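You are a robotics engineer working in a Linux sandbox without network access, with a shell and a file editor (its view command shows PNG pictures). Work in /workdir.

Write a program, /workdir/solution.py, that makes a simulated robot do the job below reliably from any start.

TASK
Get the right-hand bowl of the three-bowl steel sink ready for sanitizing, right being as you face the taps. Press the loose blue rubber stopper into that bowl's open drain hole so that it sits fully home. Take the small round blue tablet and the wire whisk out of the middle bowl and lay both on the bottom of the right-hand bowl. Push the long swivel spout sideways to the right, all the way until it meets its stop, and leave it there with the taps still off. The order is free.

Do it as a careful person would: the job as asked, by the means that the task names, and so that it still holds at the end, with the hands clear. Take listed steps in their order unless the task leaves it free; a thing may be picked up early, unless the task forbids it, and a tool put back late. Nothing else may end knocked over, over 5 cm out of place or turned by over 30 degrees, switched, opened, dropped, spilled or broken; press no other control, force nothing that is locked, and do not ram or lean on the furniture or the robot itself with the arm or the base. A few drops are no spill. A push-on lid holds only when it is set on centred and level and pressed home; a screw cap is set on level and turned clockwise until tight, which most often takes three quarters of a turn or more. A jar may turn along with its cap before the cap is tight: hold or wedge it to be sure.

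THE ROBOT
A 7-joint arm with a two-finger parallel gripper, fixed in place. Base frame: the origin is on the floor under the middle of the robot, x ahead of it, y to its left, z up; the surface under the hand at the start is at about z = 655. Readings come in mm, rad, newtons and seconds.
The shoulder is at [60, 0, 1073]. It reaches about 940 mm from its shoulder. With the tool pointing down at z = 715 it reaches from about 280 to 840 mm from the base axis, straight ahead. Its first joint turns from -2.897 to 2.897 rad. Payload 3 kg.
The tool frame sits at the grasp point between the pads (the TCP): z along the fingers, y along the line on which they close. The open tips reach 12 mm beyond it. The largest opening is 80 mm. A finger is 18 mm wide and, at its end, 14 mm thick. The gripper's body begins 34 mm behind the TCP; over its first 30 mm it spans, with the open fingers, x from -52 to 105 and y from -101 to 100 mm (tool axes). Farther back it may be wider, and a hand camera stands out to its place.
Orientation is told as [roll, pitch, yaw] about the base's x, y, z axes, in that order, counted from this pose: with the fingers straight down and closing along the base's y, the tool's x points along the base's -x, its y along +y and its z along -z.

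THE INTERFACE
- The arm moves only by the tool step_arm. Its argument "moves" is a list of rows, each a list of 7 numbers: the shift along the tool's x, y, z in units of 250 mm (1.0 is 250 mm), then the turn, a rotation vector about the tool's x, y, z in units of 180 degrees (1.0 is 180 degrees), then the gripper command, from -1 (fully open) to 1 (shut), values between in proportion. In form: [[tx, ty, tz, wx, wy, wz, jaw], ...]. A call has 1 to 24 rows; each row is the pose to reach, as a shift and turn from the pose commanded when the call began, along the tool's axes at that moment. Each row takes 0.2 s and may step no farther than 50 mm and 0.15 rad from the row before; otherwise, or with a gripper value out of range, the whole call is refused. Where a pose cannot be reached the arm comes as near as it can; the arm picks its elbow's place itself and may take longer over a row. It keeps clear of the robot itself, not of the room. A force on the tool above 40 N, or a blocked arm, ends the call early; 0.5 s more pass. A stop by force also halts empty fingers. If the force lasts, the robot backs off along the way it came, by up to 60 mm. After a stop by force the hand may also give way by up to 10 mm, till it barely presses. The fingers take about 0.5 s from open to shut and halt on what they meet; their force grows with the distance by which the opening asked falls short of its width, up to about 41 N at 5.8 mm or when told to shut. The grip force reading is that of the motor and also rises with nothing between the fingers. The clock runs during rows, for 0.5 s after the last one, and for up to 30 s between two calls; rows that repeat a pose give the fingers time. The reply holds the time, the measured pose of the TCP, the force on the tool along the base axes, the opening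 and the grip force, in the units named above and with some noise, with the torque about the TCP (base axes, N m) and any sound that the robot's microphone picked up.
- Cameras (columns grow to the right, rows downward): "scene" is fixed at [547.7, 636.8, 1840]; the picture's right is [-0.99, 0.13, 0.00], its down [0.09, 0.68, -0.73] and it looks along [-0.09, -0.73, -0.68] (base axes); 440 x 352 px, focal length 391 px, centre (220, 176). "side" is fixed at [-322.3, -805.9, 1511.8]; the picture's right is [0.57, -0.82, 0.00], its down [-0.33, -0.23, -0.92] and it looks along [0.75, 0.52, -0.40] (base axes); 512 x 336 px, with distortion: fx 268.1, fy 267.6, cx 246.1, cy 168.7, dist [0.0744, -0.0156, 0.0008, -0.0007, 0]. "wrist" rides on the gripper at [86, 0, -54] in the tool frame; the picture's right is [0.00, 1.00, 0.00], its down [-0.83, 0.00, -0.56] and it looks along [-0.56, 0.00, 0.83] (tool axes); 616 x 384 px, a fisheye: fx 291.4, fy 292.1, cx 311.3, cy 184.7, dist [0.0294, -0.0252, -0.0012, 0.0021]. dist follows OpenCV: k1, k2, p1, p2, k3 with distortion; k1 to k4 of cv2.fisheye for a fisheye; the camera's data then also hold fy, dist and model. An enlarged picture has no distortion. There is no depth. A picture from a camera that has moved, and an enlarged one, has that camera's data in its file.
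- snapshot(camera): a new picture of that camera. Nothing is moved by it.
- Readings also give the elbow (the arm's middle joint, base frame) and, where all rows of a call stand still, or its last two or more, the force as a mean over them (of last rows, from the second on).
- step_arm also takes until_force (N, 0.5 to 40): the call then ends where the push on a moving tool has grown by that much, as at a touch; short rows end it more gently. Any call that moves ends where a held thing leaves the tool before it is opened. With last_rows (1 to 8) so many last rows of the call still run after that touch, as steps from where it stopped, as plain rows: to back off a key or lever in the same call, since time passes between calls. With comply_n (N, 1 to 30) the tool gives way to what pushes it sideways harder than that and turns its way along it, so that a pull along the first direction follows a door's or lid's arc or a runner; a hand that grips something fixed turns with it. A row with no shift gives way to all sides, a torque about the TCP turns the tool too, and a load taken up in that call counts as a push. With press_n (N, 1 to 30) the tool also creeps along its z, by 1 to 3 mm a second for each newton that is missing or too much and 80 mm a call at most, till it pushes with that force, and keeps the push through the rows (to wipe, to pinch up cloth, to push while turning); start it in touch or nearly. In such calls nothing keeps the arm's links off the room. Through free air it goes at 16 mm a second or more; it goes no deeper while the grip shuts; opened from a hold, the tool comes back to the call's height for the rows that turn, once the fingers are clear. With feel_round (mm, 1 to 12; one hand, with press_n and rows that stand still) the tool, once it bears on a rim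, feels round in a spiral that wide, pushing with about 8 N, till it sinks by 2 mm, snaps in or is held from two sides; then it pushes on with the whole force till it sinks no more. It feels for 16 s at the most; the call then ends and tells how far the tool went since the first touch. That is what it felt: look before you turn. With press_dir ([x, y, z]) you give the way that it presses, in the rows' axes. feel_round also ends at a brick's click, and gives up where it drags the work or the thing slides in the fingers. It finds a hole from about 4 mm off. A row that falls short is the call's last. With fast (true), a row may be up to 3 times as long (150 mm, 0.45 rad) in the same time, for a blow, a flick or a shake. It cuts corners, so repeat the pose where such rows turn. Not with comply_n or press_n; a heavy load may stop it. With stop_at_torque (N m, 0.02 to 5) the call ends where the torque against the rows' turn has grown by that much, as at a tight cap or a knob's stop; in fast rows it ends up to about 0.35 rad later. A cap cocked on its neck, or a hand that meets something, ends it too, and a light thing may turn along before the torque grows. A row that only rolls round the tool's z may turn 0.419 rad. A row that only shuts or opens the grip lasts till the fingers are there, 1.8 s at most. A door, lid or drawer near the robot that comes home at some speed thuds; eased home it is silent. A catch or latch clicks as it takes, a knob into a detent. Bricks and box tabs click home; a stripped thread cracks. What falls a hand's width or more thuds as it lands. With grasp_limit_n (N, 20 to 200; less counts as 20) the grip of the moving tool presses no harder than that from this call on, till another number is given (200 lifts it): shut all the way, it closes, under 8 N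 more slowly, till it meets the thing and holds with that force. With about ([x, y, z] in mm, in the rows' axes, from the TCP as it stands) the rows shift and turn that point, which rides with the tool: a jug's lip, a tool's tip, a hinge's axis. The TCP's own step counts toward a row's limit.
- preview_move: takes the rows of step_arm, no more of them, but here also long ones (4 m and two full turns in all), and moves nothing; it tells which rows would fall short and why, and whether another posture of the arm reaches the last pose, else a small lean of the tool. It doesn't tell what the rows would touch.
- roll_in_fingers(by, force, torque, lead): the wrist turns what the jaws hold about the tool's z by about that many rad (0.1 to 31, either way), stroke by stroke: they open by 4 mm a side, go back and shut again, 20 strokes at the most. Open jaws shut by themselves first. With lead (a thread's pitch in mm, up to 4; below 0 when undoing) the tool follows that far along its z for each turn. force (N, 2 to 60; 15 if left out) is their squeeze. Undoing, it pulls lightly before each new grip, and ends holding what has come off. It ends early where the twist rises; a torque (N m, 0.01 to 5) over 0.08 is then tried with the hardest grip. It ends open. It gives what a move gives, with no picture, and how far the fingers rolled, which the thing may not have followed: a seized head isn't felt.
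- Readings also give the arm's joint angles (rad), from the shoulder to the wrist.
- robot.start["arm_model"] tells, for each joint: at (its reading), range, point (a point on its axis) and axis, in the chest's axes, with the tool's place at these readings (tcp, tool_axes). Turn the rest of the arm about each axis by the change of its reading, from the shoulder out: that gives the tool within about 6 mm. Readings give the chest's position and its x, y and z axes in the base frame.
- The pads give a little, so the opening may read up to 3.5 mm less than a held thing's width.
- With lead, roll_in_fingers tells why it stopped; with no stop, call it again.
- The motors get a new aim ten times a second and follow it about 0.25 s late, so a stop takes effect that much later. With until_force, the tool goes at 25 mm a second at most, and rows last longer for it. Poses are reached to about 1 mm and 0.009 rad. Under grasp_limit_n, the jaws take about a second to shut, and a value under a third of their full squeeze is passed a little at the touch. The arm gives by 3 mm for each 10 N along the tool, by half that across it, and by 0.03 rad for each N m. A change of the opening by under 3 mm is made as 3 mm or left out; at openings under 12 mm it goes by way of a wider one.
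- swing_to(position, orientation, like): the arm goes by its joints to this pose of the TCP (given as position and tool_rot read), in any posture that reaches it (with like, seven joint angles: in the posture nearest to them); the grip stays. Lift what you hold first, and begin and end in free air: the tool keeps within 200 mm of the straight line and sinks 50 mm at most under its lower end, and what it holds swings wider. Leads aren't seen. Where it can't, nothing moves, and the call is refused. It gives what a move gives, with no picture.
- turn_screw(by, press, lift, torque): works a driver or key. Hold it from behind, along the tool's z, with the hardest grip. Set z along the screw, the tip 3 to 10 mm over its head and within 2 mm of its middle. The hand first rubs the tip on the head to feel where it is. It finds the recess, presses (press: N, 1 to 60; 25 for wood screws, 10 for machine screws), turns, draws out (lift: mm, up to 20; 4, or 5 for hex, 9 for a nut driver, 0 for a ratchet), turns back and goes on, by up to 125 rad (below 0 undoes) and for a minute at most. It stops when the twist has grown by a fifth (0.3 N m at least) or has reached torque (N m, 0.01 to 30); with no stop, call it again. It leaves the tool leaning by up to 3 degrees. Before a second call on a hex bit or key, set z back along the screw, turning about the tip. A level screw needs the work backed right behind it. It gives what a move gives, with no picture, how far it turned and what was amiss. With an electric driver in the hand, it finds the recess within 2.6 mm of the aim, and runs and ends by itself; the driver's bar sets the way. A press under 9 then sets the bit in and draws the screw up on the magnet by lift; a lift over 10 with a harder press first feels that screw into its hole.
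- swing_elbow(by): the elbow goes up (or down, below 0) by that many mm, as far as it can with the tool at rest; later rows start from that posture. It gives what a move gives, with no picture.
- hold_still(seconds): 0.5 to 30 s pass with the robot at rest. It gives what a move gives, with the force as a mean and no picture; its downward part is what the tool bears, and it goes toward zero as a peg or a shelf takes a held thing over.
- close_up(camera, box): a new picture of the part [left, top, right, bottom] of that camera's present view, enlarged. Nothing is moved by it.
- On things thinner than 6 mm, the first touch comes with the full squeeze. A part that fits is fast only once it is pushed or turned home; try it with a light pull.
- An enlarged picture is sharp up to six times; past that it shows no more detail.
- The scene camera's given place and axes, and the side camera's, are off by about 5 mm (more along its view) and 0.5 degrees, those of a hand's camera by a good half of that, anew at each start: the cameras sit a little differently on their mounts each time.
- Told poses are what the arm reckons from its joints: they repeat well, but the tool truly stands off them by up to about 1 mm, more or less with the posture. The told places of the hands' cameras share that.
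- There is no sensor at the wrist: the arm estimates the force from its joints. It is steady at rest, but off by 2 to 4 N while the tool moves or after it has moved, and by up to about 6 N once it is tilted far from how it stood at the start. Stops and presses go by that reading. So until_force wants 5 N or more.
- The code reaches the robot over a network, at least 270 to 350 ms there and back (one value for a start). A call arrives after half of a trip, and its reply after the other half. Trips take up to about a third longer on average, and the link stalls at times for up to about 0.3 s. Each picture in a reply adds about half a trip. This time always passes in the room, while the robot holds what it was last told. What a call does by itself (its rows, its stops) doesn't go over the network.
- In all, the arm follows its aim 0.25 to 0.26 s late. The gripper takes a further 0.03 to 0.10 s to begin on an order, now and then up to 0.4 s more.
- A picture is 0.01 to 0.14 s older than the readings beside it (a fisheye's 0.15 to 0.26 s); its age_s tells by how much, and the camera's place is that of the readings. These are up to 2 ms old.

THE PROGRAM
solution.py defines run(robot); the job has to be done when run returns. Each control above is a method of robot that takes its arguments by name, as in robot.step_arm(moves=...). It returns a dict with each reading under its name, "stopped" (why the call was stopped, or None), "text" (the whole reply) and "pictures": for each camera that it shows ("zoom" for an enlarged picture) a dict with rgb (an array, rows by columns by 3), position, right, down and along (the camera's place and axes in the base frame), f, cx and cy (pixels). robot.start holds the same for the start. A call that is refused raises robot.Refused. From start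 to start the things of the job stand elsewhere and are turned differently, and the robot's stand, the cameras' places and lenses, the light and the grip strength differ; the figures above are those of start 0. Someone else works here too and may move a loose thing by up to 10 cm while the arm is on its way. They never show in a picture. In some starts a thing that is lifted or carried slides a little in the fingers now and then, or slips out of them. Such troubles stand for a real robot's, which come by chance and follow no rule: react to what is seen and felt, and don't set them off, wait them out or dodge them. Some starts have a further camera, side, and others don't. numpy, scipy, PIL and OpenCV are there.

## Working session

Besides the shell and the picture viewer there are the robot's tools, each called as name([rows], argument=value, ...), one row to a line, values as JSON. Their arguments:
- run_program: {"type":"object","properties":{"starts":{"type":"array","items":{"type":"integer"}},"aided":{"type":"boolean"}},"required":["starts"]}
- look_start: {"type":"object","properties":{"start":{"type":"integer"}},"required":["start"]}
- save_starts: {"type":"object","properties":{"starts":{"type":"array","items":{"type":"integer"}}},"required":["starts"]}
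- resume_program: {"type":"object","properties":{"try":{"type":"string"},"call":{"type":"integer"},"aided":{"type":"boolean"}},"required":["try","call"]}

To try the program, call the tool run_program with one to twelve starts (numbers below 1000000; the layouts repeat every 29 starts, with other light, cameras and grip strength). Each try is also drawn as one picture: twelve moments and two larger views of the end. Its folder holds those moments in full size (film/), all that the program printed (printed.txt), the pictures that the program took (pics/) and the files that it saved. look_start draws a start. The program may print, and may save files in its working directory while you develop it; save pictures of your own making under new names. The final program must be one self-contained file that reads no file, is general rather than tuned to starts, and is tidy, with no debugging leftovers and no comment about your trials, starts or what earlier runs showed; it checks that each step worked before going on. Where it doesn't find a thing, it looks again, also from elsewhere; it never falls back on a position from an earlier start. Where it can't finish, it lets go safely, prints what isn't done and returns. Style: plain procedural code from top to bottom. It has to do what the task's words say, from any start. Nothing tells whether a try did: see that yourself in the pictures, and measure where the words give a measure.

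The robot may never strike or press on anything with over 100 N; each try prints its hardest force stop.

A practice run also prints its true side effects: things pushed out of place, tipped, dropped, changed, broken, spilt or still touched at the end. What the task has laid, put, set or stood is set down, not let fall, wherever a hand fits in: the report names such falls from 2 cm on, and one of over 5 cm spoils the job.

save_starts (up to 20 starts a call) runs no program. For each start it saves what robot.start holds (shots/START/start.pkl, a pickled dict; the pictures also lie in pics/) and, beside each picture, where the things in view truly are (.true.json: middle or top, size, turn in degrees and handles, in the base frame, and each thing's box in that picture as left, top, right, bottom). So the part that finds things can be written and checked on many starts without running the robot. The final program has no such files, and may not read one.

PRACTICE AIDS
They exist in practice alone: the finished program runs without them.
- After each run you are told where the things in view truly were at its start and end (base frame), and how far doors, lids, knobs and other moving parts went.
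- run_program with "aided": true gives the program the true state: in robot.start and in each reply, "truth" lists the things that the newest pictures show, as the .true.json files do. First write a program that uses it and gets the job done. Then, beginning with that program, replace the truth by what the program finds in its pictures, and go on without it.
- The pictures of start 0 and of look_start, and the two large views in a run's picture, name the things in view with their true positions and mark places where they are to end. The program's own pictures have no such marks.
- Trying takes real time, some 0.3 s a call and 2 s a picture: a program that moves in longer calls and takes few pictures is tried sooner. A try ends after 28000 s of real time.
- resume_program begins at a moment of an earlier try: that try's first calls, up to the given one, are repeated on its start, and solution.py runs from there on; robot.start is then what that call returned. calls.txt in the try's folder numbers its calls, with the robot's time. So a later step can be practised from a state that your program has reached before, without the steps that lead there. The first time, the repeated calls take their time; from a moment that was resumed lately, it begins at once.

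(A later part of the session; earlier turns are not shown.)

```bash
cd /workdir && ls && cat build.sh && wc -l src/* && cat src/a_head.py src/b_arm.py src/c_move.py
```

```text
arm.py
base.py
build.sh
cam.py
devjob.py
devlib.py
dump.py
ex1.py
ex2.py
ex3.py
feas.py
final.py
geo1.py
geo2.py
geo3.py
geo4.py
geo5.py
geo6.py
geo7.py
mont.py
pics
runs
shots
solution.py
src
start0
t1.py
t2.py
t3.py
t_all.py
t_fine.py
t_sink.py
t_view.py
v
cd /workdir
cat src/a_head.py src/b_arm.py src/c_move.py src/d_see.py src/e_find.py src/f_work.py src/g_run.py > final.py
if [ "$1" = dev ]; then cat final.py src/z_dev.py > solution.py; else cp final.py solution.py; fi
python3 -c "import ast;ast.parse(open('solution.py').read())"; python3 -m pyflakes final.py 2>/dev/null; wc -l final.py
   77 src/a_head.py
  181 src/b_arm.py
  139 src/c_move.py
  101 src/d_see.py
  305 src/e_find.py
  300 src/f_work.py
   75 src/g_run.py
    2 src/x_lim.py
   29 src/x_plug.py
   57 src/z_aided.py
   57 src/z_dev.py
 1323 total
"""Ready the right-hand bowl of a three-bowl sink for sanitizing.

The sink is found in the pictures, and all work is done in its own frame: the origin is on the
room's floor under the right-hand drain, u points to the taps, v to the left and z up (mm, rad).
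Every move is first played through on a model of the arm and of the sink with its fittings.
"""
from types import SimpleNamespace

import cv2
import numpy as np
from scipy.optimize import least_squares
from scipy.spatial.transform import Rotation

# The sink.
BOTTOM, GRATE, RIM = 655.0, 639.0, 892.0
HALF = np.array([245.0, 219.0])
RIGHT, MIDDLE, LEFT = np.array([[0.0, 0.0], [0.0, 462.0], [0.0, 924.0]])
PIVOT = np.array([232.0, 450.0])
SPOUT = np.array([[0.0, 1010.0], [0.0, 1076.0], [188.0, 1181.0], [322.0, 1186.0], [336.0, 1140.0]])
SPOUT_TRAVEL = np.radians([54.0, -50.0])
BOXES = np.array([
    [[-315, -305, 0], [-245, 1230, 892]],       # front wall
    [[-315, -305, 0], [-276, 1230, 936]],       # front roll
    [[-315, -305, 0], [280, -219, 892]],        # right wall
    [[-315, -305, 0], [280, -255, 936]],        # right roll
    [[-245, 219, 0], [245, 243, 892]],          # divider
    [[-245, 681, 0], [245, 705, 892]],          # divider
    [[245, -305, 0], [400, 1230, 892]],         # back wall
    [[270, -305, 0], [400, 1230, 1120]],        # backsplash
    [[355, -900, 0], [900, 1500, 2500]],        # wall behind
    [[-800, -900, 0], [400, -370, 2500]],       # wall to the right
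    [[208, 280, 980], [280, 620, 1075]],        # taps
    [[130, -380, 1170], [360, -175, 1600]],     # presoak dispenser
    [[125, -260, 1055], [280, -175, 1180]],     # its hose
    [[130, 830, 770], [360, 960, 1600]],        # soap dispenser and its tubes
    [[-425, -120, 0], [-380, -72, 1190]],       # mop handle
], float)

# The loose things.
TABLET_RADIUS, TABLET_HEIGHT = 11.5, 11.0
PLUG_RADIUS, PLUG_DISC, PLUG_HEIGHT, KNOB_RADIUS = 41.0, 14.0, 52.0, 14.0
HANDLE_END = -19.0
# Along the whisk from its middle: distance, height of its axis as it lies, and radius.
WHISK = np.array([[-134, 11, 10], [-40, 16, 10], [0, 19, 10], [40, 22, 21], [80, 26, 28], [118, 27, 26]], float)
# Along the whisk from its middle: distance and half the width of its outline.
WHISK_OUTLINE = np.array([[-133, 10.5], [-22, 10.5], [-17, 5], [0, 7], [20, 11], [60, 21], [80, 24.5], [98, 26],
                          [120, 23], [135, 14], [144, 0]])

# The arm: link offsets and twists, the sense and zero of each joint, and balls that cover its links.
LINKS = [(0, 0, 0), (0, 0, -1), (0, 316, 1), (82.5, 0, 1), (-82.5, 384, -1), (0, 0, 1), (88, 0, 1)]
SENSE = np.array([1, 1, 1, -1, 1, -1, 1.0])
ZERO = np.array([0, 0, 0, 0, 0, np.pi, np.pi / 4])
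FLANGE_TO_TCP = 207.0
STRAIGHT_ELBOW = 0.467
CHAINS = [
    (1, (0, -80, 0), (0, -170, 0), 60, 2), (2, (0, 0, -110), (30, 0, -50), 58, 2),
    (2, (82, 20, 0), (82, 60, 0), 55, 2), (3, (0, 0, 20), (0, 0, 60), 55, 2),
    (3, (-50, 50, 15), (-82, 100, 0), 58, 2), (4, (0, 0, -250), (0, 0, -215), 58, 2),
    (4, (0, 30, -190), (0, 55, -165), 48, 2), (4, (16, 82, -135), (16, 100, -45), 27, 4),
    (4, (-16, 82, -135), (-16, 100, -45), 27, 4), (4, (0, 40, 0), (0, 82, 0), 52, 3),
    (5, (0, 0, -5), (0, 0, 12), 50, 2), (5, (45, 0, 15), (45, 20, 15), 45, 2),
    (5, (88, -20, 0), (88, 45, 0), 46, 3), (6, (0, 0, 60), (0, 0, 80), 45, 2),
    (6, (28, 28, 80), (52, 52, 82), 29, 2), (7, (0, -73, -90), (0, 73, -90), 30, 5),
    (7, (0, -78, -57), (0, 78, -57), 22, 5), (7, (10, -93, -42), (10, 93, -42), 8, 2),
    (7, (-10, -93, -42), (-10, 93, -42), 8, 2), (7, (-50, -10, -47), (-50, -10, -79), 2, 2),
    (7, (-50, 10, -47), (-50, 10, -79), 2, 2), (7, (96, -11, -50), (108, -11, -68), 1, 2),
    (7, (96, 11, -50), (108, 11, -68), 1, 2), (7, (93, 0, -66), (93, 0, -66), 16, 1),
    (7, (40, 0, -88), (64, 0, -79), 10, 2)]
BALLS = np.array([(link, *p, r) for link, a, b, r, n in CHAINS for p in np.linspace(a, b, n)])
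BALL_LINK = BALLS[:, 0].astype(int)
FINGER = np.array([[0, 7, 4, 11], [0, 13, -12, 12], [0, 18, -27, 12]], float)
TIP, PAD_MIDDLE, PAD_HALF_WIDTH, FINGER_THICKNESS, WIDE = 12.0, 4.0, 9.0, 14.0, 80.0
DOWN = np.diag([-1.0, 1.0, -1.0])
UP = np.array([0.0, 0.0, 1.0])
CAMERA_AT = np.array([86.0, 0.0, -54.0])
CAMERA_TILT = 0.593
HOVER = 1000.0


# ---------------------------------------------------------------- arm model

def turn(axis, angle):
    """Rotation matrices about x, y or z (0, 1, 2) for any array of angles."""
    vectors = np.multiply.outer(np.asarray(angle, float), np.eye(3)[axis])
    return Rotation.from_rotvec(vectors.reshape(-1, 3)).as_matrix().reshape(vectors.shape + (3,))


def turn_between(start, end):
    """Rotation vectors that take the axes `start` to the axes `end`."""
    change = end @ np.swapaxes(start, -1, -2)
    return Rotation.from_matrix(change.reshape(-1, 3, 3)).as_rotvec().reshape(change.shape[:-1])


def link_frames(job, q):
    """Axes and origins of the seven links and of the tool, for any array of postures."""
    angle = q * SENSE + ZERO
    x, y, z = (np.broadcast_to(row, q.shape[:-1] + (3,)) for row in job.axes)
    p = (job.shoulder - job.origin) @ job.axes
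    axes, points = [], []
    for i, (a, d, twist) in enumerate(LINKS):
        if twist:
            y, z = twist * z, -twist * y
        p = p + a * x + d * z
        c, s = np.cos(angle[..., i, None]), np.sin(angle[..., i, None])
        x, y = c * x + s * y, c * y - s * x
        axes.append(np.stack([x, y, z], -1))
        points.append(p)
    axes.append(np.stack([(y - x) / 2 ** 0.5, -(x + y) / 2 ** 0.5, z], -1))
    points.append(p + FLANGE_TO_TCP * z)
    return np.stack(axes, -3), np.stack(points, -2)


def solve_joints(job, q, position, axes, rounds):
    """Least joint motion from q to the tool poses, as the arm itself does it; also the miss in mm."""
    for step in range(rounds + 1):
        frames, points = link_frames(job, q)
        error = np.concatenate([(position - points[..., 7, :]) / 300, turn_between(frames[..., 7, :, :], axes)], -1)
        if step == rounds:
            return q, 300 * np.linalg.norm(error, axis=-1)
        spin = frames[..., :7, :, 2] * SENSE[:, None]
        effect = np.concatenate([np.cross(spin, points[..., 7:, :] - points[..., :7, :]) / 300, spin], -1)
        gram = np.swapaxes(effect, -1, -2) @ effect + 1e-4 * np.eye(6)
        change = (effect @ np.linalg.solve(gram, error[..., None]))[..., 0]
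        q = q + change / np.maximum(1, np.abs(change).max(-1, keepdims=True) / 0.4)


def spout_points(angle, count=40):
    """Points along the spout's tube, swung by `angle` from straight ahead toward the left."""
    length = np.r_[0, np.cumsum(np.linalg.norm(np.diff(SPOUT, axis=0), axis=1))]
    reach, z = (np.interp(np.linspace(0, length[-1], count), length, column) for column in SPOUT.T)
    return np.c_[PIVOT[0] - reach * np.cos(angle), PIVOT[1] + reach * np.sin(angle), z]


def finger_balls(opening):
    one = FINGER + [0, opening / 2, 0, 0]
    return np.concatenate([one, one * [1, -1, 1, 1]])


def gap_between(centres, radii, others):
    """Smallest gap between balls that move and fixed balls (rows of x, y, z, radius)."""
    squares = (centres ** 2).sum(-1)[..., None] - 2 * centres @ others[:, :3].T + (others[:, :3] ** 2).sum(-1)
    return (np.sqrt(np.maximum(squares, 0)) - others[:, 3] - radii[..., None]).min((-1, -2))


def clearance(job, q, riders, things=None, spout=None):
    """Smallest gap in mm between the arm and its surroundings; nearness of a joint's end counts too.

    `riders` are balls in the tool frame (fingers, what they hold), which may touch the bowl's bottom.
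    `things` are fixed balls to keep off, and `spout` takes the place of the spout's balls.
    """
    frames, points = link_frames(job, q)
    body = points[..., BALL_LINK, :] + (frames[..., BALL_LINK, :, :] @ BALLS[:, 1:4, None])[..., 0]
    ridden = points[..., 7:, :] + riders[..., :3] @ np.swapaxes(frames[..., 7, :, :], -1, -2)
    centres = np.concatenate([body, ridden], -2)
    radii = np.concatenate([np.broadcast_to(BALLS[:, 4], body.shape[:-1]),
                            np.broadcast_to(riders[..., 3], ridden.shape[:-1])], -1)
    gaps = [(body[..., 2] - BALLS[:, 4] - BOTTOM).min(-1) + 4]
    for low, high in BOXES:
        out = np.maximum(low - centres, centres - high)
        distance = np.sqrt((np.maximum(out, 0) ** 2).sum(-1)) + np.minimum(out.max(-1), 0)
        gaps.append((distance - radii).min(-1))
    if spout is None:
        tube = np.concatenate([spout_points(angle, 24) for angle in job.spout])
        gaps.append(gap_between(centres, radii, np.c_[tube, np.full(len(tube), 22.0)]))
    elif len(spout):
        gaps.append(gap_between(body, radii[..., :len(BALLS)], spout))
    if things is not None and len(things):
        gaps.append(gap_between(centres, radii, things) + 6)
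    shoulder = (job.shoulder - job.origin) @ job.axes
    column = np.array([[*(shoulder - drop * UP), 115] for drop in range(0, 350, 70)])
    far = np.r_[BALL_LINK >= 5, np.ones(ridden.shape[-2], bool)]
    gaps.append(gap_between(centres[..., far, :], radii[..., far], column))
    hand, forearm = np.r_[BALL_LINK == 7, np.ones(ridden.shape[-2], bool)], np.flatnonzero(BALL_LINK == 4)[:-3]
    apart = np.linalg.norm(centres[..., hand, None, :] - body[..., None, forearm, :], axis=-1)
    gaps.append((apart - radii[..., hand, None] - BALLS[forearm, 4]).min((-1, -2)) - 5)
    gaps.append(200 * np.minimum(q - job.limits[:, 0], job.limits[:, 1] - q).min(-1))
    gaps.append(100 * (q[..., 3] - STRAIGHT_ELBOW))
    return np.min(gaps, axis=0)


def postures(job, position, axes):
    """One posture for each tool pose, with the elbow swung at random; also whether it gets there."""
    count = len(position)
    reach = (position - FLANGE_TO_TCP * axes[:, :, 2]) @ job.axes.T + job.origin - job.shoulder
    swing = job.random.normal(0, 0.45, count)
    q = np.tile([0.0, 0.3, 0.0, 1.7, 0.0, 1.1, 0.0], (count, 1))
    q[:, 0] = np.arctan2(reach[:, 1], reach[:, 0]) - swing
    q[:, 2] = swing
    spin = np.swapaxes(link_frames(job, q)[0][:, 7], 1, 2) @ axes
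    q[:, 6] = np.arctan2(spin[:, 1, 0] - spin[:, 0, 1], spin[:, 0, 0] + spin[:, 1, 1])
    q, miss = solve_joints(job, q, position, axes, 14)
    middle = job.limits.mean(1)
    return (q - middle + np.pi) % (2 * np.pi) - np.pi + middle, miss < 0.5


def awkwardness(job, q):
    """Cost, in mm of clearance, of an elbow swung sideways or a wrist near its straight line."""
    points = link_frames(job, q)[1]
    across = np.cross(points[..., 4, :] - points[..., 0, :], UP)
    across /= np.linalg.norm(across, axis=-1, keepdims=True)
    sideways = ((points[..., 3, :] - points[..., 0, :]) * across).sum(-1)
    return np.abs(sideways) / 40 + 3 * np.maximum(np.abs(q[..., 4]) - 1.0, 0)


def best_poses(job, family, low, high, things=None, enough=30.0, keep=30):
    """Search a family of tool poses for those with most room and least cost.

    family(numbers) gives the positions, axes, riders and costs for rows of numbers between low and high.
    """
    low, high = np.array(low, float), np.array(high, float)
    numbers = job.random.uniform(low, high, (900, len(low)))
    q, pool = None, None
    for spread in (0.06, 0.03, 0.015, None):
        position, axes, riders, cost = family(numbers)
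        if q is None:
            q, reached = postures(job, position, axes)
        else:
            q, miss = solve_joints(job, q, position, axes, 5)
            reached = miss < 0.5
        room = np.where(reached, clearance(job, q, riders, things), -999)
        cost = cost + awkwardness(job, q)
        new = [numbers, q, room, cost]
        pool = new if pool is None else [np.concatenate(pair) for pair in zip(pool, new)]
        order = np.argsort(pool[3] - np.minimum(pool[2], enough))
        chosen = []
        for i in order[:600]:
            if len(chosen) < keep and (np.abs(pool[1][chosen] - pool[1][i]).max(-1, initial=0) > 0.15).all():
                chosen.append(i)
        pool = [part[chosen] for part in pool]
        if spread:
            numbers, q = np.repeat(pool[0], 14, 0), np.repeat(pool[1], 14, 0)
            numbers = np.clip(numbers + job.random.normal(0, spread, numbers.shape) * (high - low), low, high)
            q = q + job.random.normal(0, 2.5 * spread, q.shape)
    position, axes, riders, _ = family(pool[0])
    riders = np.broadcast_to(riders, (len(position),) + riders.shape[-2:])
    return SimpleNamespace(numbers=pool[0], q=pool[1], room=pool[2], cost=pool[3],
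                           position=position, axes=axes, riders=riders)


def between(start, end, count):
    """`count` poses on the straight way from one (position, axes) to another, the first left out."""
    spin = turn_between(start[1], end[1])
    poses = []
    for part in np.linspace(0, 1, count + 1)[1:]:
        change = Rotation.from_rotvec((part * spin).reshape(-1, 3)).as_matrix().reshape(spin.shape + (3,))
        poses.append((start[0] + part * (end[0] - start[0]), change @ start[1]))
    return poses


def rehearse(job, q, poses, riders, things=None, spout=None):
    """Follow tool poses on the model; gives the last posture and the least clearance on the way."""
    room = np.inf
    for position, axes in poses:
        before = q
        q, miss = solve_joints(job, q, position, axes, 3)
        smooth = (miss < 1) & (np.abs(q - before).max(-1) < 0.5)
        room = np.minimum(room, np.where(smooth, clearance(job, q, riders, things, spout), -999))
    return q, room


# ---------------------------------------------------------------- moving

class Setback(Exception):
    """A step did not go as planned; the caller backs out and looks again."""


def note(job, reply):
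    """Keep the readings of a move, with the tool's pose in the sink's frame."""
    if reply is not job.reply:
        job.reply, job.looked = reply, None
    job.q = np.array(reply["joint angles"], float)
    job.position = (np.array(reply["position"]) - job.origin) @ job.axes
    job.tool = job.axes.T @ Rotation.from_euler("xyz", reply["tool_rot"]).as_matrix() @ DOWN
    return reply


def step_through(job, poses, **options):
    """Send tool poses as rows, in as many calls as it takes; False if a call was cut short."""
    for first in range(0, len(poses), 24):
        rows = [[*((position - job.position) @ job.tool / 250), *(turn_between(job.tool, axes) @ job.tool / np.pi),
                 1 - 2 * job.opening / WIDE] for position, axes in poses[first:first + 24]]
        if note(job, job.robot.step_arm(moves=np.round(rows, 6).tolist(), **options))["stopped"]:
            return False
    return True


def poses_along(start, corners, pace):
    """Poses at most `pace` mm apart on the straight ways from `start` through the corner poses."""
    poses = []
    for corner in corners:
        length = max(np.linalg.norm(corner[0] - start[0]), 300 * np.linalg.norm(turn_between(start[1], corner[1])))
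        poses += between(start, corner, max(1, int(np.ceil(length / pace))))
        start = corner
    return poses


def move(job, corners, pace=28.0, **options):
    """Go straight through the corner poses, `pace` mm to a row; False if it was cut short."""
    return step_through(job, poses_along((job.position, job.tool), corners, pace), **options)


def set_fingers(job, opening, **options):
    """Open or shut the fingers where the tool stands; gives the opening that they reach."""
    job.opening = opening
    step_through(job, [(job.position, job.tool)] * 3, **options)
    return job.reply["opening"]


def riders_now(job):
    return np.concatenate([finger_balls(job.reply["opening"]), job.load])


def travel(job, target):
    """Swing by the joints to a posture above the sink, by way of another one if that gives more room."""
    riders = riders_now(job)

    def room_between(a, b):
        part = np.linspace(0, 1, 25)[:, None, None]
        return clearance(job, a + part * (b - a), riders).min(0)

    def above_sink(n):
        return n[:, :3], turn(2, n[:, 3]) @ turn(1, n[:, 4]) @ DOWN, riders, 10 * np.abs(n[:, 4])

    route = [target]
    wanted = min(30, clearance(job, np.array([job.q, target]), riders).min() - 3)
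    direct = room_between(job.q[None], target[None])[0]
    if direct < wanted:
        stops = best_poses(job, above_sink, [-260, 0, HOVER, -4, -0.3], [0, 520, 1300, 4, 0.3], enough=45, keep=40).q
        stops = np.concatenate([stops, (job.q + target) / 2 + job.random.normal(0, 0.2, (120, 7))])
        room = np.minimum(room_between(job.q[None], stops), room_between(stops, target[None]))
        length = np.linalg.norm(stops - job.q, axis=1) + np.linalg.norm(stops - target, axis=1)
        best = np.argmax(np.minimum(room, wanted) - 2 * length)
        if max(room[best], direct) < min(8, wanted):
            raise Setback("no clear way above the sink")
        if room[best] > direct:
            route.insert(0, stops[best])
    for goal in route:
        start = job.q
        points = link_frames(job, np.linspace(start, goal, 10))[1][:, 7]
        length = np.linalg.norm(np.diff(points, axis=0), axis=1).sum()
        count = int(max(length / 350, np.abs(goal - start).max() / 2.0)) + 1
        for q in np.linspace(start, goal, count + 1)[1:]:
            frames, points = link_frames(job, q)
            angles = Rotation.from_matrix(job.axes @ frames[7] @ DOWN).as_euler("xyz")
            reply = job.robot.swing_to(position=(job.axes @ points[7] + job.origin).tolist(),
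                                       orientation=angles.tolist(), like=q.tolist())
            if note(job, reply)["stopped"] or np.abs(job.q - q).max() > 0.3:
                raise Setback(f"a swing fell short ({reply['stopped']})")


def plan_way(job, goals, things=None, lift=70.0, variants=10):
    """Choose one of the goal poses and a way from it up out of its bowl.

    Gives the goal, the corner poses from the goal upward, the posture at the top and the room on the way.
    """
    pick = np.repeat(np.arange(len(goals.q)), variants)
    start, riders = (goals.position[pick], goals.axes[pick]), goals.riders[pick]
    free = np.array([-70.0, 0.0, 0.0]) + np.where(start[0][:, 1:2] > MIDDLE[1] / 2, [0, MIDDLE[1] - 40, 0], [0, 30, 0])
    inward = (free - start[0]) * [1, 1, 0]
    upright = turn_between(start[1], Rotation.from_rotvec(np.cross(UP, start[1][:, :, 2])).as_matrix() @ start[1])
    shift, level, higher = job.random.uniform(0, 1, (3, len(pick), 1)) * (np.arange(len(pick)) % variants > 0)[:, None]
    corners = [start, (start[0] + lift * UP, start[1])]
    for height, part in ((np.maximum(850, start[0][:, 2:] + lift), 0.7), (HOVER + 60 * higher, 1.0)):
        position = start[0] * [1, 1, 0] + part * shift * inward + np.maximum(height, corners[1][0][:, 2:]) * UP
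        corners.append((position, Rotation.from_rotvec(part * level * upright).as_matrix() @ start[1]))
    q, low = rehearse(job, goals.q[pick], between(corners[0], corners[1], 3), riders, things)
    q, high = rehearse(job, q, between(corners[1], corners[2], 6) + between(corners[2], corners[3], 7), riders, things)
    low = np.minimum(low, goals.room[pick])
    score = np.minimum(np.minimum(low, high), 30) + 0.4 * np.minimum(high, 35) - goals.cost[pick] - shift[:, 0] - level[:, 0]
    best = int(np.argmax(score))
    return SimpleNamespace(corners=[(p[best], axes[best]) for p, axes in corners], top=q[best], q=goals.q[pick[best]],
                           numbers=goals.numbers[pick[best]], riders=riders[best], room=min(low[best], high[best]),
                           high_room=high[best], things=things)


def go_down(job, way, opening=None):
    """Travel to the top of a planned way and follow it down to the corner just above its goal."""
    if way.room < 3:
        raise Setback("no room for the hand there")
    travel(job, way.top)
    if opening is not None:
        job.opening = opening
    guard = {} if way.high_room > 18 else {"until_force": 12}
    if not move(job, way.corners[:0:-1], **guard):
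        raise Setback(f"stopped on the way down ({job.reply['stopped']})")


def go_up(job, lift=70.0):
    """Rise out of the bowl from where the tool stands, with whatever it holds."""
    if job.position[2] > HOVER - 25:
        return
    here = SimpleNamespace(q=job.q[None], position=job.position[None], axes=job.tool[None], numbers=np.zeros((1, 1)),
                           riders=riders_now(job)[None], room=np.array([30.0]), cost=np.zeros(1))
    way = plan_way(job, here, lift=lift, variants=60)
    guard = {} if way.high_room > 18 else {"until_force": 15}
    if not (move(job, way.corners[1:2], pace=12) and move(job, way.corners[2:], pace=22, **guard)):
        raise Setback(f"stopped on the way up ({job.reply['stopped']})")
```

```bash
cd /workdir && cat src/d_see.py src/e_find.py
```

```text
# ---------------------------------------------------------------- cameras

def in_sink_frame(job, picture):
    """A picture with its camera's place and axes in the sink's frame, a hand camera's set right by its mount."""
    axes = np.stack([picture["right"], picture["down"], picture["along"]], 1)
    place = np.array(picture["position"], float)
    if "hand" in picture:
        place = place + axes @ job.mount[:3]
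        axes = axes @ Rotation.from_rotvec(job.mount[3:] / 1000).as_matrix()
    return dict(picture, place=(place - job.origin) @ job.axes, axes=job.axes.T @ axes)


def with_hand(job, picture):
    """A hand camera's picture, with balls for the parts of the hand that it shows (base frame)."""
    balls = np.concatenate([finger_balls(job.reply["opening"]), BALLS[BALL_LINK == 7, 1:][5:10]])
    centres = (job.position + balls[:, :3] @ job.tool.T) @ job.axes.T + job.origin
    return dict(picture, hand=np.c_[centres, balls[:, 3] + 4])


def project(view, points):
    """Pixels of points; those that the lens does not see fall far outside the picture."""
    x, y, z = np.moveaxis((points - view["place"]) @ view["axes"], -1, 0)
    k = view.get("dist", np.zeros(5))
    if view.get("model") == "fisheye":
        radius = np.hypot(x, y) + 1e-9
        angle = np.arctan2(radius, z)
        scale = angle * np.polyval([k[3], k[2], k[1], k[0], 1], angle ** 2) / radius
        a, b, seen = x * scale, y * scale, angle < 1.0
    else:
        a, b = x / np.maximum(z, 1), y / np.maximum(z, 1)
        square = a * a + b * b
        scale, seen = np.polyval([k[4], k[1], k[0], 1], square), (z > 1) & (square < 2.2)
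        a, b = (a * scale + 2 * k[2] * a * b + k[3] * (square + 2 * a * a),
                b * scale + k[2] * (square + 2 * b * b) + 2 * k[3] * a * b)
    pixels = np.stack([view["f"] * a + view["cx"], view.get("fy", view["f"]) * b + view["cy"]], -1)
    return np.where(seen[..., None], pixels, -1e4)


def sample(job, picture, points):
    """The logarithm of a picture's colours at a grid of points; NaN where they are out of sight."""
    view = in_sink_frame(job, picture)
    pixels = project(view, points).astype(np.float32)
    seen = ((pixels >= 1) & (pixels <= np.array(view["rgb"].shape[1::-1]) - 2)).all(-1)
    rays = points - view["place"]
    rays /= np.linalg.norm(rays, axis=-1, keepdims=True)
    for *centre, radius in view.get("hand", []):
        towards = (centre - job.origin) @ job.axes - view["place"]
        seen &= rays @ towards < np.sqrt(towards @ towards - radius ** 2)
    colours = cv2.GaussianBlur(np.log(view["rgb"].astype(np.float32) + 12), (0, 0), 0.7)
    return np.where(seen[..., None], cv2.remap(colours, pixels, None, cv2.INTER_LINEAR), np.nan)


def level_grid(centre, half, height, step):
    """Points on a level patch, `step` apart: u grows with the column and v with the row."""
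    u, v = (c + np.arange(-h, h + step / 2, step) for c, h in zip(centre, np.broadcast_to(half, 2)))
    return np.stack([*np.meshgrid(u, v), np.full((len(v), len(u)), height)], -1)


def snapshot(job, camera):
    picture = job.robot.snapshot(camera=camera)["pictures"][camera]
    return with_hand(job, picture) if camera == "wrist" else picture


def enlarge(job, centre, half):
    """An enlarged picture from the hand camera of a patch of a bowl's bottom."""
    lens = job.robot.start["pictures"]["wrist"]
    axes = job.tool @ turn(1, -CAMERA_TILT) @ turn(2, np.pi / 2)
    view = dict(lens, place=job.position + job.tool @ CAMERA_AT, axes=axes)
    pixels = project(view, level_grid(centre, half, BOTTOM, 10.0).reshape(-1, 3))
    pixels = np.clip(pixels[pixels[:, 0] > -1e3], [110, 0], np.array(lens["rgb"].shape[1::-1]) - [110, 25])
    if len(pixels) == 0 or np.ptp(pixels, axis=0).min() < 10:
        raise Setback("the place is out of the camera's view")
    box = [int(x) for x in (*pixels.min(0), *pixels.max(0))]
    return with_hand(job, job.robot.close_up(camera="wrist", box=box)["pictures"]["zoom"])


def camera_poses(job, target, low, high, yaw=None):
    """Postures from which the hand camera looks down at `target` from a place between low and high."""
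    def family(n):
        aim = target - n[:, :3]
        lean = np.cross(-UP, aim / np.linalg.norm(aim, axis=1, keepdims=True))
        axes = Rotation.from_rotvec(lean).as_matrix() @ turn(2, n[:, 3]) @ turn(1, CAMERA_TILT - 0.13) @ DOWN
        cost = np.linalg.norm(n[:, :3] - (np.array(low) + high) / 2, axis=1) / 10 + 3 * np.abs(np.sin(2 * n[:, 3]))
        if yaw is not None:
            cost = cost + 20 * (1 - np.cos(n[:, 3] - yaw))
        return n[:, :3] - axes @ CAMERA_AT, axes, finger_balls(WIDE), cost
    return best_poses(job, family, [*low, -4], [*high, 4], enough=40)


def go_look(job, target, low, high, yaw=None):
    """Take the hand camera to look at `target`, and note the yaw that it looks with."""
    go_up(job)
    poses = camera_poses(job, target, low, high, yaw)
    best = np.argmax(np.minimum(poses.room, 40) - poses.cost - 2 * np.abs(poses.q - job.q).max(1))
    if poses.room[best] < 10:
        raise Setback("no place to look from")
    travel(job, poses.q[best])
    set_fingers(job, WIDE)
    job.yaw = poses.numbers[best, 3]


# ---------------------------------------------------------------- finding the sink

def heading(angle):
    return np.stack([np.cos(angle), np.sin(angle)], -1)


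def shifted(layer, offset):
    """The layer as read `offset` cells away from each cell."""
    matrix = np.array([[1, 0, offset[0]], [0, 1, offset[1]]], float)
    return cv2.warpAffine(layer, matrix, layer.shape[1::-1], flags=cv2.INTER_LINEAR | cv2.WARP_INVERSE_MAP,
                          borderValue=(np.nan,) * 4)


def steps(layer, pairs, scale):
    """For each pair of offsets and each cell: how much higher the layer is at the first, from -1 to 1."""
    return np.array([np.tanh(np.nan_to_num(shifted(layer, a) - shifted(layer, b)) / scale) for a, b in pairs])


def ring(first, second, count=24):
    """Pairs of offsets at two distances, all round."""
    return heading(np.arange(count) * 2 * np.pi / count)[:, None] * np.array([[first], [second]])


def grain(layer, smooth):
    """The way that the layer's edges run, as complex numbers at twice the angle of their normals."""
    slope = np.nan_to_num((shifted(layer, (1, 0)) - shifted(layer, (-1, 0))) + 1j * (shifted(layer, (0, 1)) - shifted(layer, (0, -1))))
    field = slope ** 2 / (np.abs(slope) ** 2 + 0.1 ** 2)
    return cv2.GaussianBlur(field.real, (0, 0), smooth) + 1j * cv2.GaussianBlur(field.imag, (0, 0), smooth)


def place_sink(job, pictures):
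    """Lay the sink's rims and its three dark drains, the left one red, over the pictures; True if one fit stands out."""
    step = 6.0
    job.origin, job.axes = np.zeros(3), np.eye(3)
    grid = level_grid([400, 0], [1000, 1400], BOTTOM, step)
    plain, red, edges = 0, 0, 0
    for picture in pictures:
        r, g, b = cv2.split(cv2.GaussianBlur(sample(job, picture, grid), (0, 0), 0.8))
        dark = np.quantile(steps(np.maximum(g, b), ring(57 / step, 30 / step, 16), 0.4), 0.25, axis=0).clip(0)
        reddish = np.clip(2 * steps(r - g, ring(28 / step, 57 / step, 16), 0.4).mean(0), 0, 1)
        plain, red = plain + dark * (1 - reddish), red + dark * reddish
        edges = edges + grain(sample(job, picture, grid + (RIM - BOTTOM) * UP).mean(-1), 2.0)
    plain, red = (np.sqrt(cv2.GaussianBlur(layer, (0, 0), 1.5)) for layer in (plain, red))
    across = np.array([[u, v] for v in (-231, 231, 693, 1155) for u in np.linspace(-200, 200, 9)])
    along = np.array([[u, v] for u in (-260, 260) for v in np.linspace(-150, 1075, 18)])
    fits = []
    for yaw in np.radians(np.arange(-180, 180, 0.5)):
        pitch = MIDDLE[1] * heading(yaw + np.pi / 2)
        right, left = np.nan_to_num([shifted(plain, -pitch / step), shifted(red, pitch / step)])
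        drains = plain * (right + left) * ((grid[..., :2] - job.shoulder[:2]) @ heading(yaw) > 330)
        origin = grid[np.unravel_index(np.argmax(drains), drains.shape)][:2] - pitch
        rims = 1.0
        for points, sign in ((along, 1), (across, -1)):
            cells = np.round((origin + points @ turn(2, yaw)[:2, :2].T - grid[0, 0, :2]) / step).astype(int)
            column, row = np.clip(cells, 0, np.array(edges.shape[::-1]) - 1).T
            rims *= max(0, sign * (edges[row, column] * np.exp(-2j * yaw)).real.mean())
        fits.append([drains.max() * rims, *origin, yaw])
    fits = np.array(fits)
    best = fits[np.argmax(fits[:, 0])]
    rival = fits[np.linalg.norm(fits[:, 1:3] - best[1:3], axis=1) > 150, 0].max()
    if best[0] < max(0.02, 2.5 * rival):
        return False
    job.origin, job.axes = np.array([*best[1:3], 0]), turn(2, best[3])
    return True


def summit(grid, score):
    """Where a score is highest, to a fraction of a cell, and how high it is there."""
    score = cv2.GaussianBlur(score.astype(np.float32), (0, 0), 1.0)
    top = grid[np.unravel_index(np.argmax(score), score.shape)]
    weight = (score - 0.85 * score.max()).clip(1e-9) * (np.linalg.norm(grid - top, axis=-1) < 4)
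    return np.average(grid.reshape(-1, 3), 0, weight.ravel()), score.max()


def find_drain(job, picture, bowl):
    """The middle of the open grate in the right-hand bowl, or of the black stopper's hole; None if not seen."""
    if bowl is RIGHT:
        grid = level_grid(bowl, 80, GRATE, 0.5)
        pairs = [np.array([[r, 0], [r, side]]) @ turn(2, k * np.pi / 4)[:2, :2] / 0.5
                 for k in range(8) for r in (17, 23, 29) for side in (-4, 4)]
    else:
        grid = level_grid(bowl, 90, BOTTOM, 0.5)
        pairs = np.concatenate([ring(46.5 / 0.5, 42.5 / 0.5, 32), ring(52 / 0.5, 35 / 0.5, 16)])
    point, score = summit(grid, steps(sample(job, picture, grid).mean(-1), pairs, 0.6).mean(0))
    job.score = score
    return point if score > 0.45 else None


def fit_sink(job, picture, bowl):
    """Add a sighting of a bowl's drain, and fit the sink's place and the hand camera's mount to all sightings."""
    point = find_drain(job, picture, bowl)
    if point is None:
        return False
    view = in_sink_frame(job, picture)
    distance = np.linalg.norm(point - view["place"])
    job.sightings.append((picture, np.array([*bowl, point[2]]), project(view, point),
                          distance / view["f"] / np.hypot(0.7, distance / 400)))
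    origin, axes = job.origin, job.axes

    def misses(n):
        job.origin, job.axes, job.mount = origin + [*n[:2], 0], axes @ turn(2, n[2] / 1000), n[3:]
        seen = [(project(in_sink_frame(job, p), true) - pixel) * scale for p, true, pixel, scale in job.sightings]
        return np.concatenate([np.ravel(seen), n[:3] / 50, job.mount / [3, 3, 3, 5, 5, 5]])

    misses(least_squares(misses, np.r_[0, 0, 0, job.mount]).x)
    note(job, job.reply)
    return True


# ---------------------------------------------------------------- finding the things

def on_bottom(points, bowl, margin):
    return (np.abs(points[..., :2] - bowl) < HALF - margin).all(-1)


def find_disc(job, picture, bowl, circles, blueness, beside=None):
    """The middle of a round thing that is so much bluer than the steel; None if there is none.

    `circles` are the radius and height of its blue top, and of one more edge above or below that.
    """
    (radius, height), (other_radius, other_height) = circles
    grid = level_grid(bowl, HALF + 10, height, 1.0)
    colours = sample(job, picture, grid)
    edge = steps(colours[..., 2] - colours[..., 0], ring(radius - 3.5, radius + 3.5), blueness)
    allowed = on_bottom(grid, bowl, radius - 8)
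    if beside is not None:
        allowed &= np.linalg.norm(grid[..., :2] - beside.centre, axis=-1) > PLUG_RADIUS
    point, score = summit(grid, (edge.mean(0) + np.quantile(edge, 0.3, axis=0)) / 2 * allowed)
    job.score = score
    if score < 0.5:
        return None
    eye = in_sink_frame(job, picture)["place"]
    away = (point - eye)[:2] / (eye[2] - height)
    scale = (eye[2] - height) / (eye[2] - other_height)
    other = ring(scale * other_radius - 0.8, scale * other_radius + 0.8, 24)
    if other_height < height:
        other = other[other[:, 0] @ away < -2]
    pairs = np.concatenate([ring(radius - 0.8, radius + 0.8, 32), other + (scale - 1) * (point - eye)[:2]])
    doubt = 5 + 12 * np.linalg.norm(away)
    grid = level_grid(point[:2], np.abs(pairs).max() + doubt + 2, height, 0.5)
    edge = np.abs(steps(sample(job, picture, grid), pairs / 0.5, 0.25)).mean((0, -1))
    point = summit(grid, edge * (np.linalg.norm(grid - point, axis=-1) < doubt))[0]
    return SimpleNamespace(centre=point[:2], angle=0.0)


def find_plug(job, picture):
    """The blue stopper, with the height of its foot: down in the drain, or on the bowl's bottom."""
    for foot in (GRATE, BOTTOM):
        plug = find_disc(job, picture, RIGHT, [(PLUG_RADIUS, foot + PLUG_DISC), (KNOB_RADIUS, foot + PLUG_HEIGHT)], 0.7)
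        if plug is not None and (foot == BOTTOM or np.linalg.norm(plug.centre - RIGHT) < 8):
            plug.foot = foot
            return plug


def whisk_pattern(gap):
    """Rows of along, across, height, offset and weight: where the whisk shows fine detail, and where none."""
    along = np.arange(-129.0, 140, 7)
    width, height = np.interp(along, *WHISK_OUTLINE.T), np.interp(along, *WHISK.T[:2])
    wires, ones = along > HANDLE_END, np.ones(len(along))
    rows = [[[end, 0, z, offset, -1] for offset in (-8, 0, 8) for end, z in ((-143 - gap, 12), (142 + gap, 27))]]
    for side in (-1, 1):
        rows.append(np.c_[along, side * (width - wires), height, 0 * ones, ones])
        rows.append(np.c_[along, side * width, height, side * gap * ones, -ones])
        rows.append(np.c_[along, side * width / 3, height, 0 * ones, ones / 2][wires])
    return np.concatenate(rows)


def find_whisk(job, picture, bowl, expected=None):
    """The whisk's middle and the way from its handle to its wires, by its fine detail on the smooth steel."""
    grid = level_grid(bowl, HALF, BOTTOM, 1.0)
    light = sample(job, picture, grid).mean(-1)
    detail = cv2.GaussianBlur(light, (0, 0), 0.6) - cv2.GaussianBlur(light, (0, 0), 1.8)
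    detail = cv2.GaussianBlur(detail ** 2, (0, 0), 1.0)
    known = np.isfinite(detail) & on_bottom(grid, bowl, 7) & (np.linalg.norm(grid[..., :2] - bowl, axis=-1) > 50)
    if known.sum() < 2000:
        return None
    noise = max(0.012 ** 2, 8 * np.median(detail[known]))
    detail = np.where(known, detail / (detail + noise) - 0.3, 0).astype(np.float32)
    eye = in_sink_frame(job, picture)["place"]

    def fit(poses, layer, pattern):
        along, across, height, offset, weight = pattern.T
        middle, way = (poses[:, :2] - eye[:2]) @ [[1], [1j]], np.exp(1j * poses[:, 2:])
        slant = np.hypot(1, (middle / way).imag / (eye[2] - BOTTOM - height))
        spots = (middle + way * (along + 1j * (across * slant + offset))) / (1 - height / (eye[2] - BOTTOM))
        spots = (spots + (eye - grid[0, 0])[:2] @ [1, 1j]).astype(np.complex64)
        return cv2.remap(layer, spots.real.copy(), spots.imag.copy(), cv2.INTER_LINEAR) @ weight / np.abs(weight).sum()

    poses = np.array([[*p[:2], a] for p in grid[::9, ::9].reshape(-1, 3) for a in np.arange(60) * np.pi / 30])
    poses = poses[on_bottom(poses[:, :2] + 130 * heading(poses[:, 2]), bowl, 0)
                  & on_bottom(poses[:, :2] - 130 * heading(poses[:, 2]), bowl, 0)]
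    around = np.stack(np.meshgrid(*[np.arange(-2, 3)] * 3), -1).reshape(-1, 3) * [1, 1, 0.012]
    for spacing, keep in ((9, 40), (3, 12), (1, 1), (0.5, 1)):
        layer, pattern = cv2.GaussianBlur(detail, (0, 0), spacing / 2 + 0.5), whisk_pattern(5 + spacing)
        score = np.concatenate([fit(poses[i:i + 9000], layer, pattern) for i in range(0, len(poses), 9000)])
        favour = 1
        if expected is not None:
            off = np.hypot(np.linalg.norm(poses[:, :2] - expected.centre, axis=1),
                           100 * np.linalg.norm(heading(poses[:, 2]) - heading(expected.angle), axis=1))
            favour = 1 + 0.3 * np.exp(-(off / 15) ** 2)
        best = poses[np.argsort(-score * favour)[:keep]]
        poses = (best[:, None] + around * spacing / 3).reshape(-1, 3)
    shown = pattern[pattern[:, 4] > 0]
    part = fit(best, known.astype(np.float32), shown)[0]
    job.score = (fit(best, layer, pattern)[0] / max(part, 0.01), part, fit(best, layer, shown)[0] / max(part, 0.01))
    if part < 0.25 or fit(best, layer, pattern)[0] < 0.16 * part or fit(best, layer, shown)[0] < 0.3 * part:
        return None
    return SimpleNamespace(centre=best[0, :2], angle=best[0, 2])


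def find(job, picture, bowl, name):
    if name == "whisk":
        return find_whisk(job, picture, bowl, job.whisk)
    if name == "tablet":
        circles = [(TABLET_RADIUS, BOTTOM + TABLET_HEIGHT), (TABLET_RADIUS, BOTTOM)]
        return find_disc(job, picture, bowl, circles, 0.3, job.plug)
    return find_plug(job, picture)


def find_spout(job, picture):
    """The angle at which both edges of the spout's tube fit the picture best; None if none stands out."""
    angles = np.radians(np.arange(-60, 60.1, 0.25))
    tubes = np.array([spout_points(angle)[10:-3] for angle in angles])
    across = np.cross(np.gradient(tubes, axis=1), tubes - in_sink_frame(job, picture)["place"])
    across /= np.linalg.norm(across, axis=-1, keepdims=True)
    light = [sample(job, picture, tubes + offset * across).mean(-1) for offset in (-13, -6, 6, 13)]
    edges = np.tanh(np.nan_to_num([light[1] - light[0], light[2] - light[3]]) / 0.3)
    score = np.sqrt(np.abs(edges.reshape(2, len(angles), -1, 9).mean(-1)).mean(-1).prod(0))
    best = angles[np.argmax(score)]
    job.score = score.max(), score[np.abs(angles - best) > 0.15].max()
    return best if score.max() > 1.3 * score[np.abs(angles - best) > 0.15].max() else None


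# ---------------------------------------------------------------- looking

def locate_sink(job):
    """Find the sink from where the hand starts, turning the hand for more pictures if need be."""
    pictures = [with_hand(job, p) if name == "wrist" else p for name, p in job.robot.start["pictures"].items()]
    for spin in (0.8, -1.6, -0.8, None):
        if place_sink(job, pictures):
            return note(job, job.reply)
        if spin is not None:
            move(job, [(job.position, turn(2, spin) @ job.tool)], until_force=10)
            pictures += [snapshot(job, "wrist"), snapshot(job, "scene")]
    raise Setback("the sink was not found")


def locate_spout(job):
    """Look down on the whole swing of the spout, from one place after another until it is seen."""
    for left in (450, 300, 600):
        go_look(job, np.array([20, 450, 1130]), [-280, left - 70, 1420], [-100, left + 70, 1520])
        if not job.sightings:
            fit_sink(job, enlarge(job, MIDDLE, 90), MIDDLE)
        angle = find_spout(job, snapshot(job, "wrist"))
        if angle is not None:
            job.spout = [angle]
            return angle
    raise Setback("the spout was not found")


def measure_sink(job):
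    """Sight both drains, then the open one with the hand turned round, which shows how its camera sits."""
    for left in (231, 200, 260):
        go_look(job, np.array([0, 231, BOTTOM]), [-130, left - 30, 1150], [50, left + 30, 1250])
        if all([fit_sink(job, enlarge(job, bowl, 90), bowl) for bowl in (RIGHT, MIDDLE)]):
            return look_into(job, RIGHT, job.yaw + np.pi)
    raise Setback("the drains were not found")


def bowl_of(thing):
    return RIGHT if thing.centre[1] < MIDDLE[1] / 2 else MIDDLE


def look_into(job, bowl, yaw=None):
    """Take a picture of a bowl's whole bottom and note what lies there."""
    go_look(job, np.array([*bowl, BOTTOM]), [-130, bowl[1] - 70, 1110], [50, bowl[1] + 70, 1210], yaw)
    picture = enlarge(job, bowl, HALF)
    if bowl is MIDDLE or not job.seated:
        fit_sink(job, picture, bowl)
    for name in ("plug", "whisk", "tablet")[bowl is MIDDLE:]:
        seen, known = find(job, picture, bowl, name), getattr(job, name)
        if seen is not None or known is None or bowl_of(known) is bowl:
            setattr(job, name, seen)
    job.looked = bowl


def search(job, name, bowls):
    """Find a thing in one of the bowls, looking again with the hand turned if it is not seen at once."""
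    for spin in (None, 1.5, -3.0):
        for bowl in bowls:
            if spin is not None or job.looked is not bowl:
                look_into(job, bowl, None if spin is None else job.yaw + spin)
            thing = getattr(job, name)
            if thing is not None and bowl_of(thing) is bowl:
                return thing
    raise Setback(f"the {name} was not found")


def look_closely(job, name):
    """Find a thing again from just above it."""
    thing = getattr(job, name)
    picture = enlarge(job, thing.centre, {"plug": 75, "tablet": 50, "whisk": 160}[name])
    return find(job, picture, bowl_of(thing), name)
```

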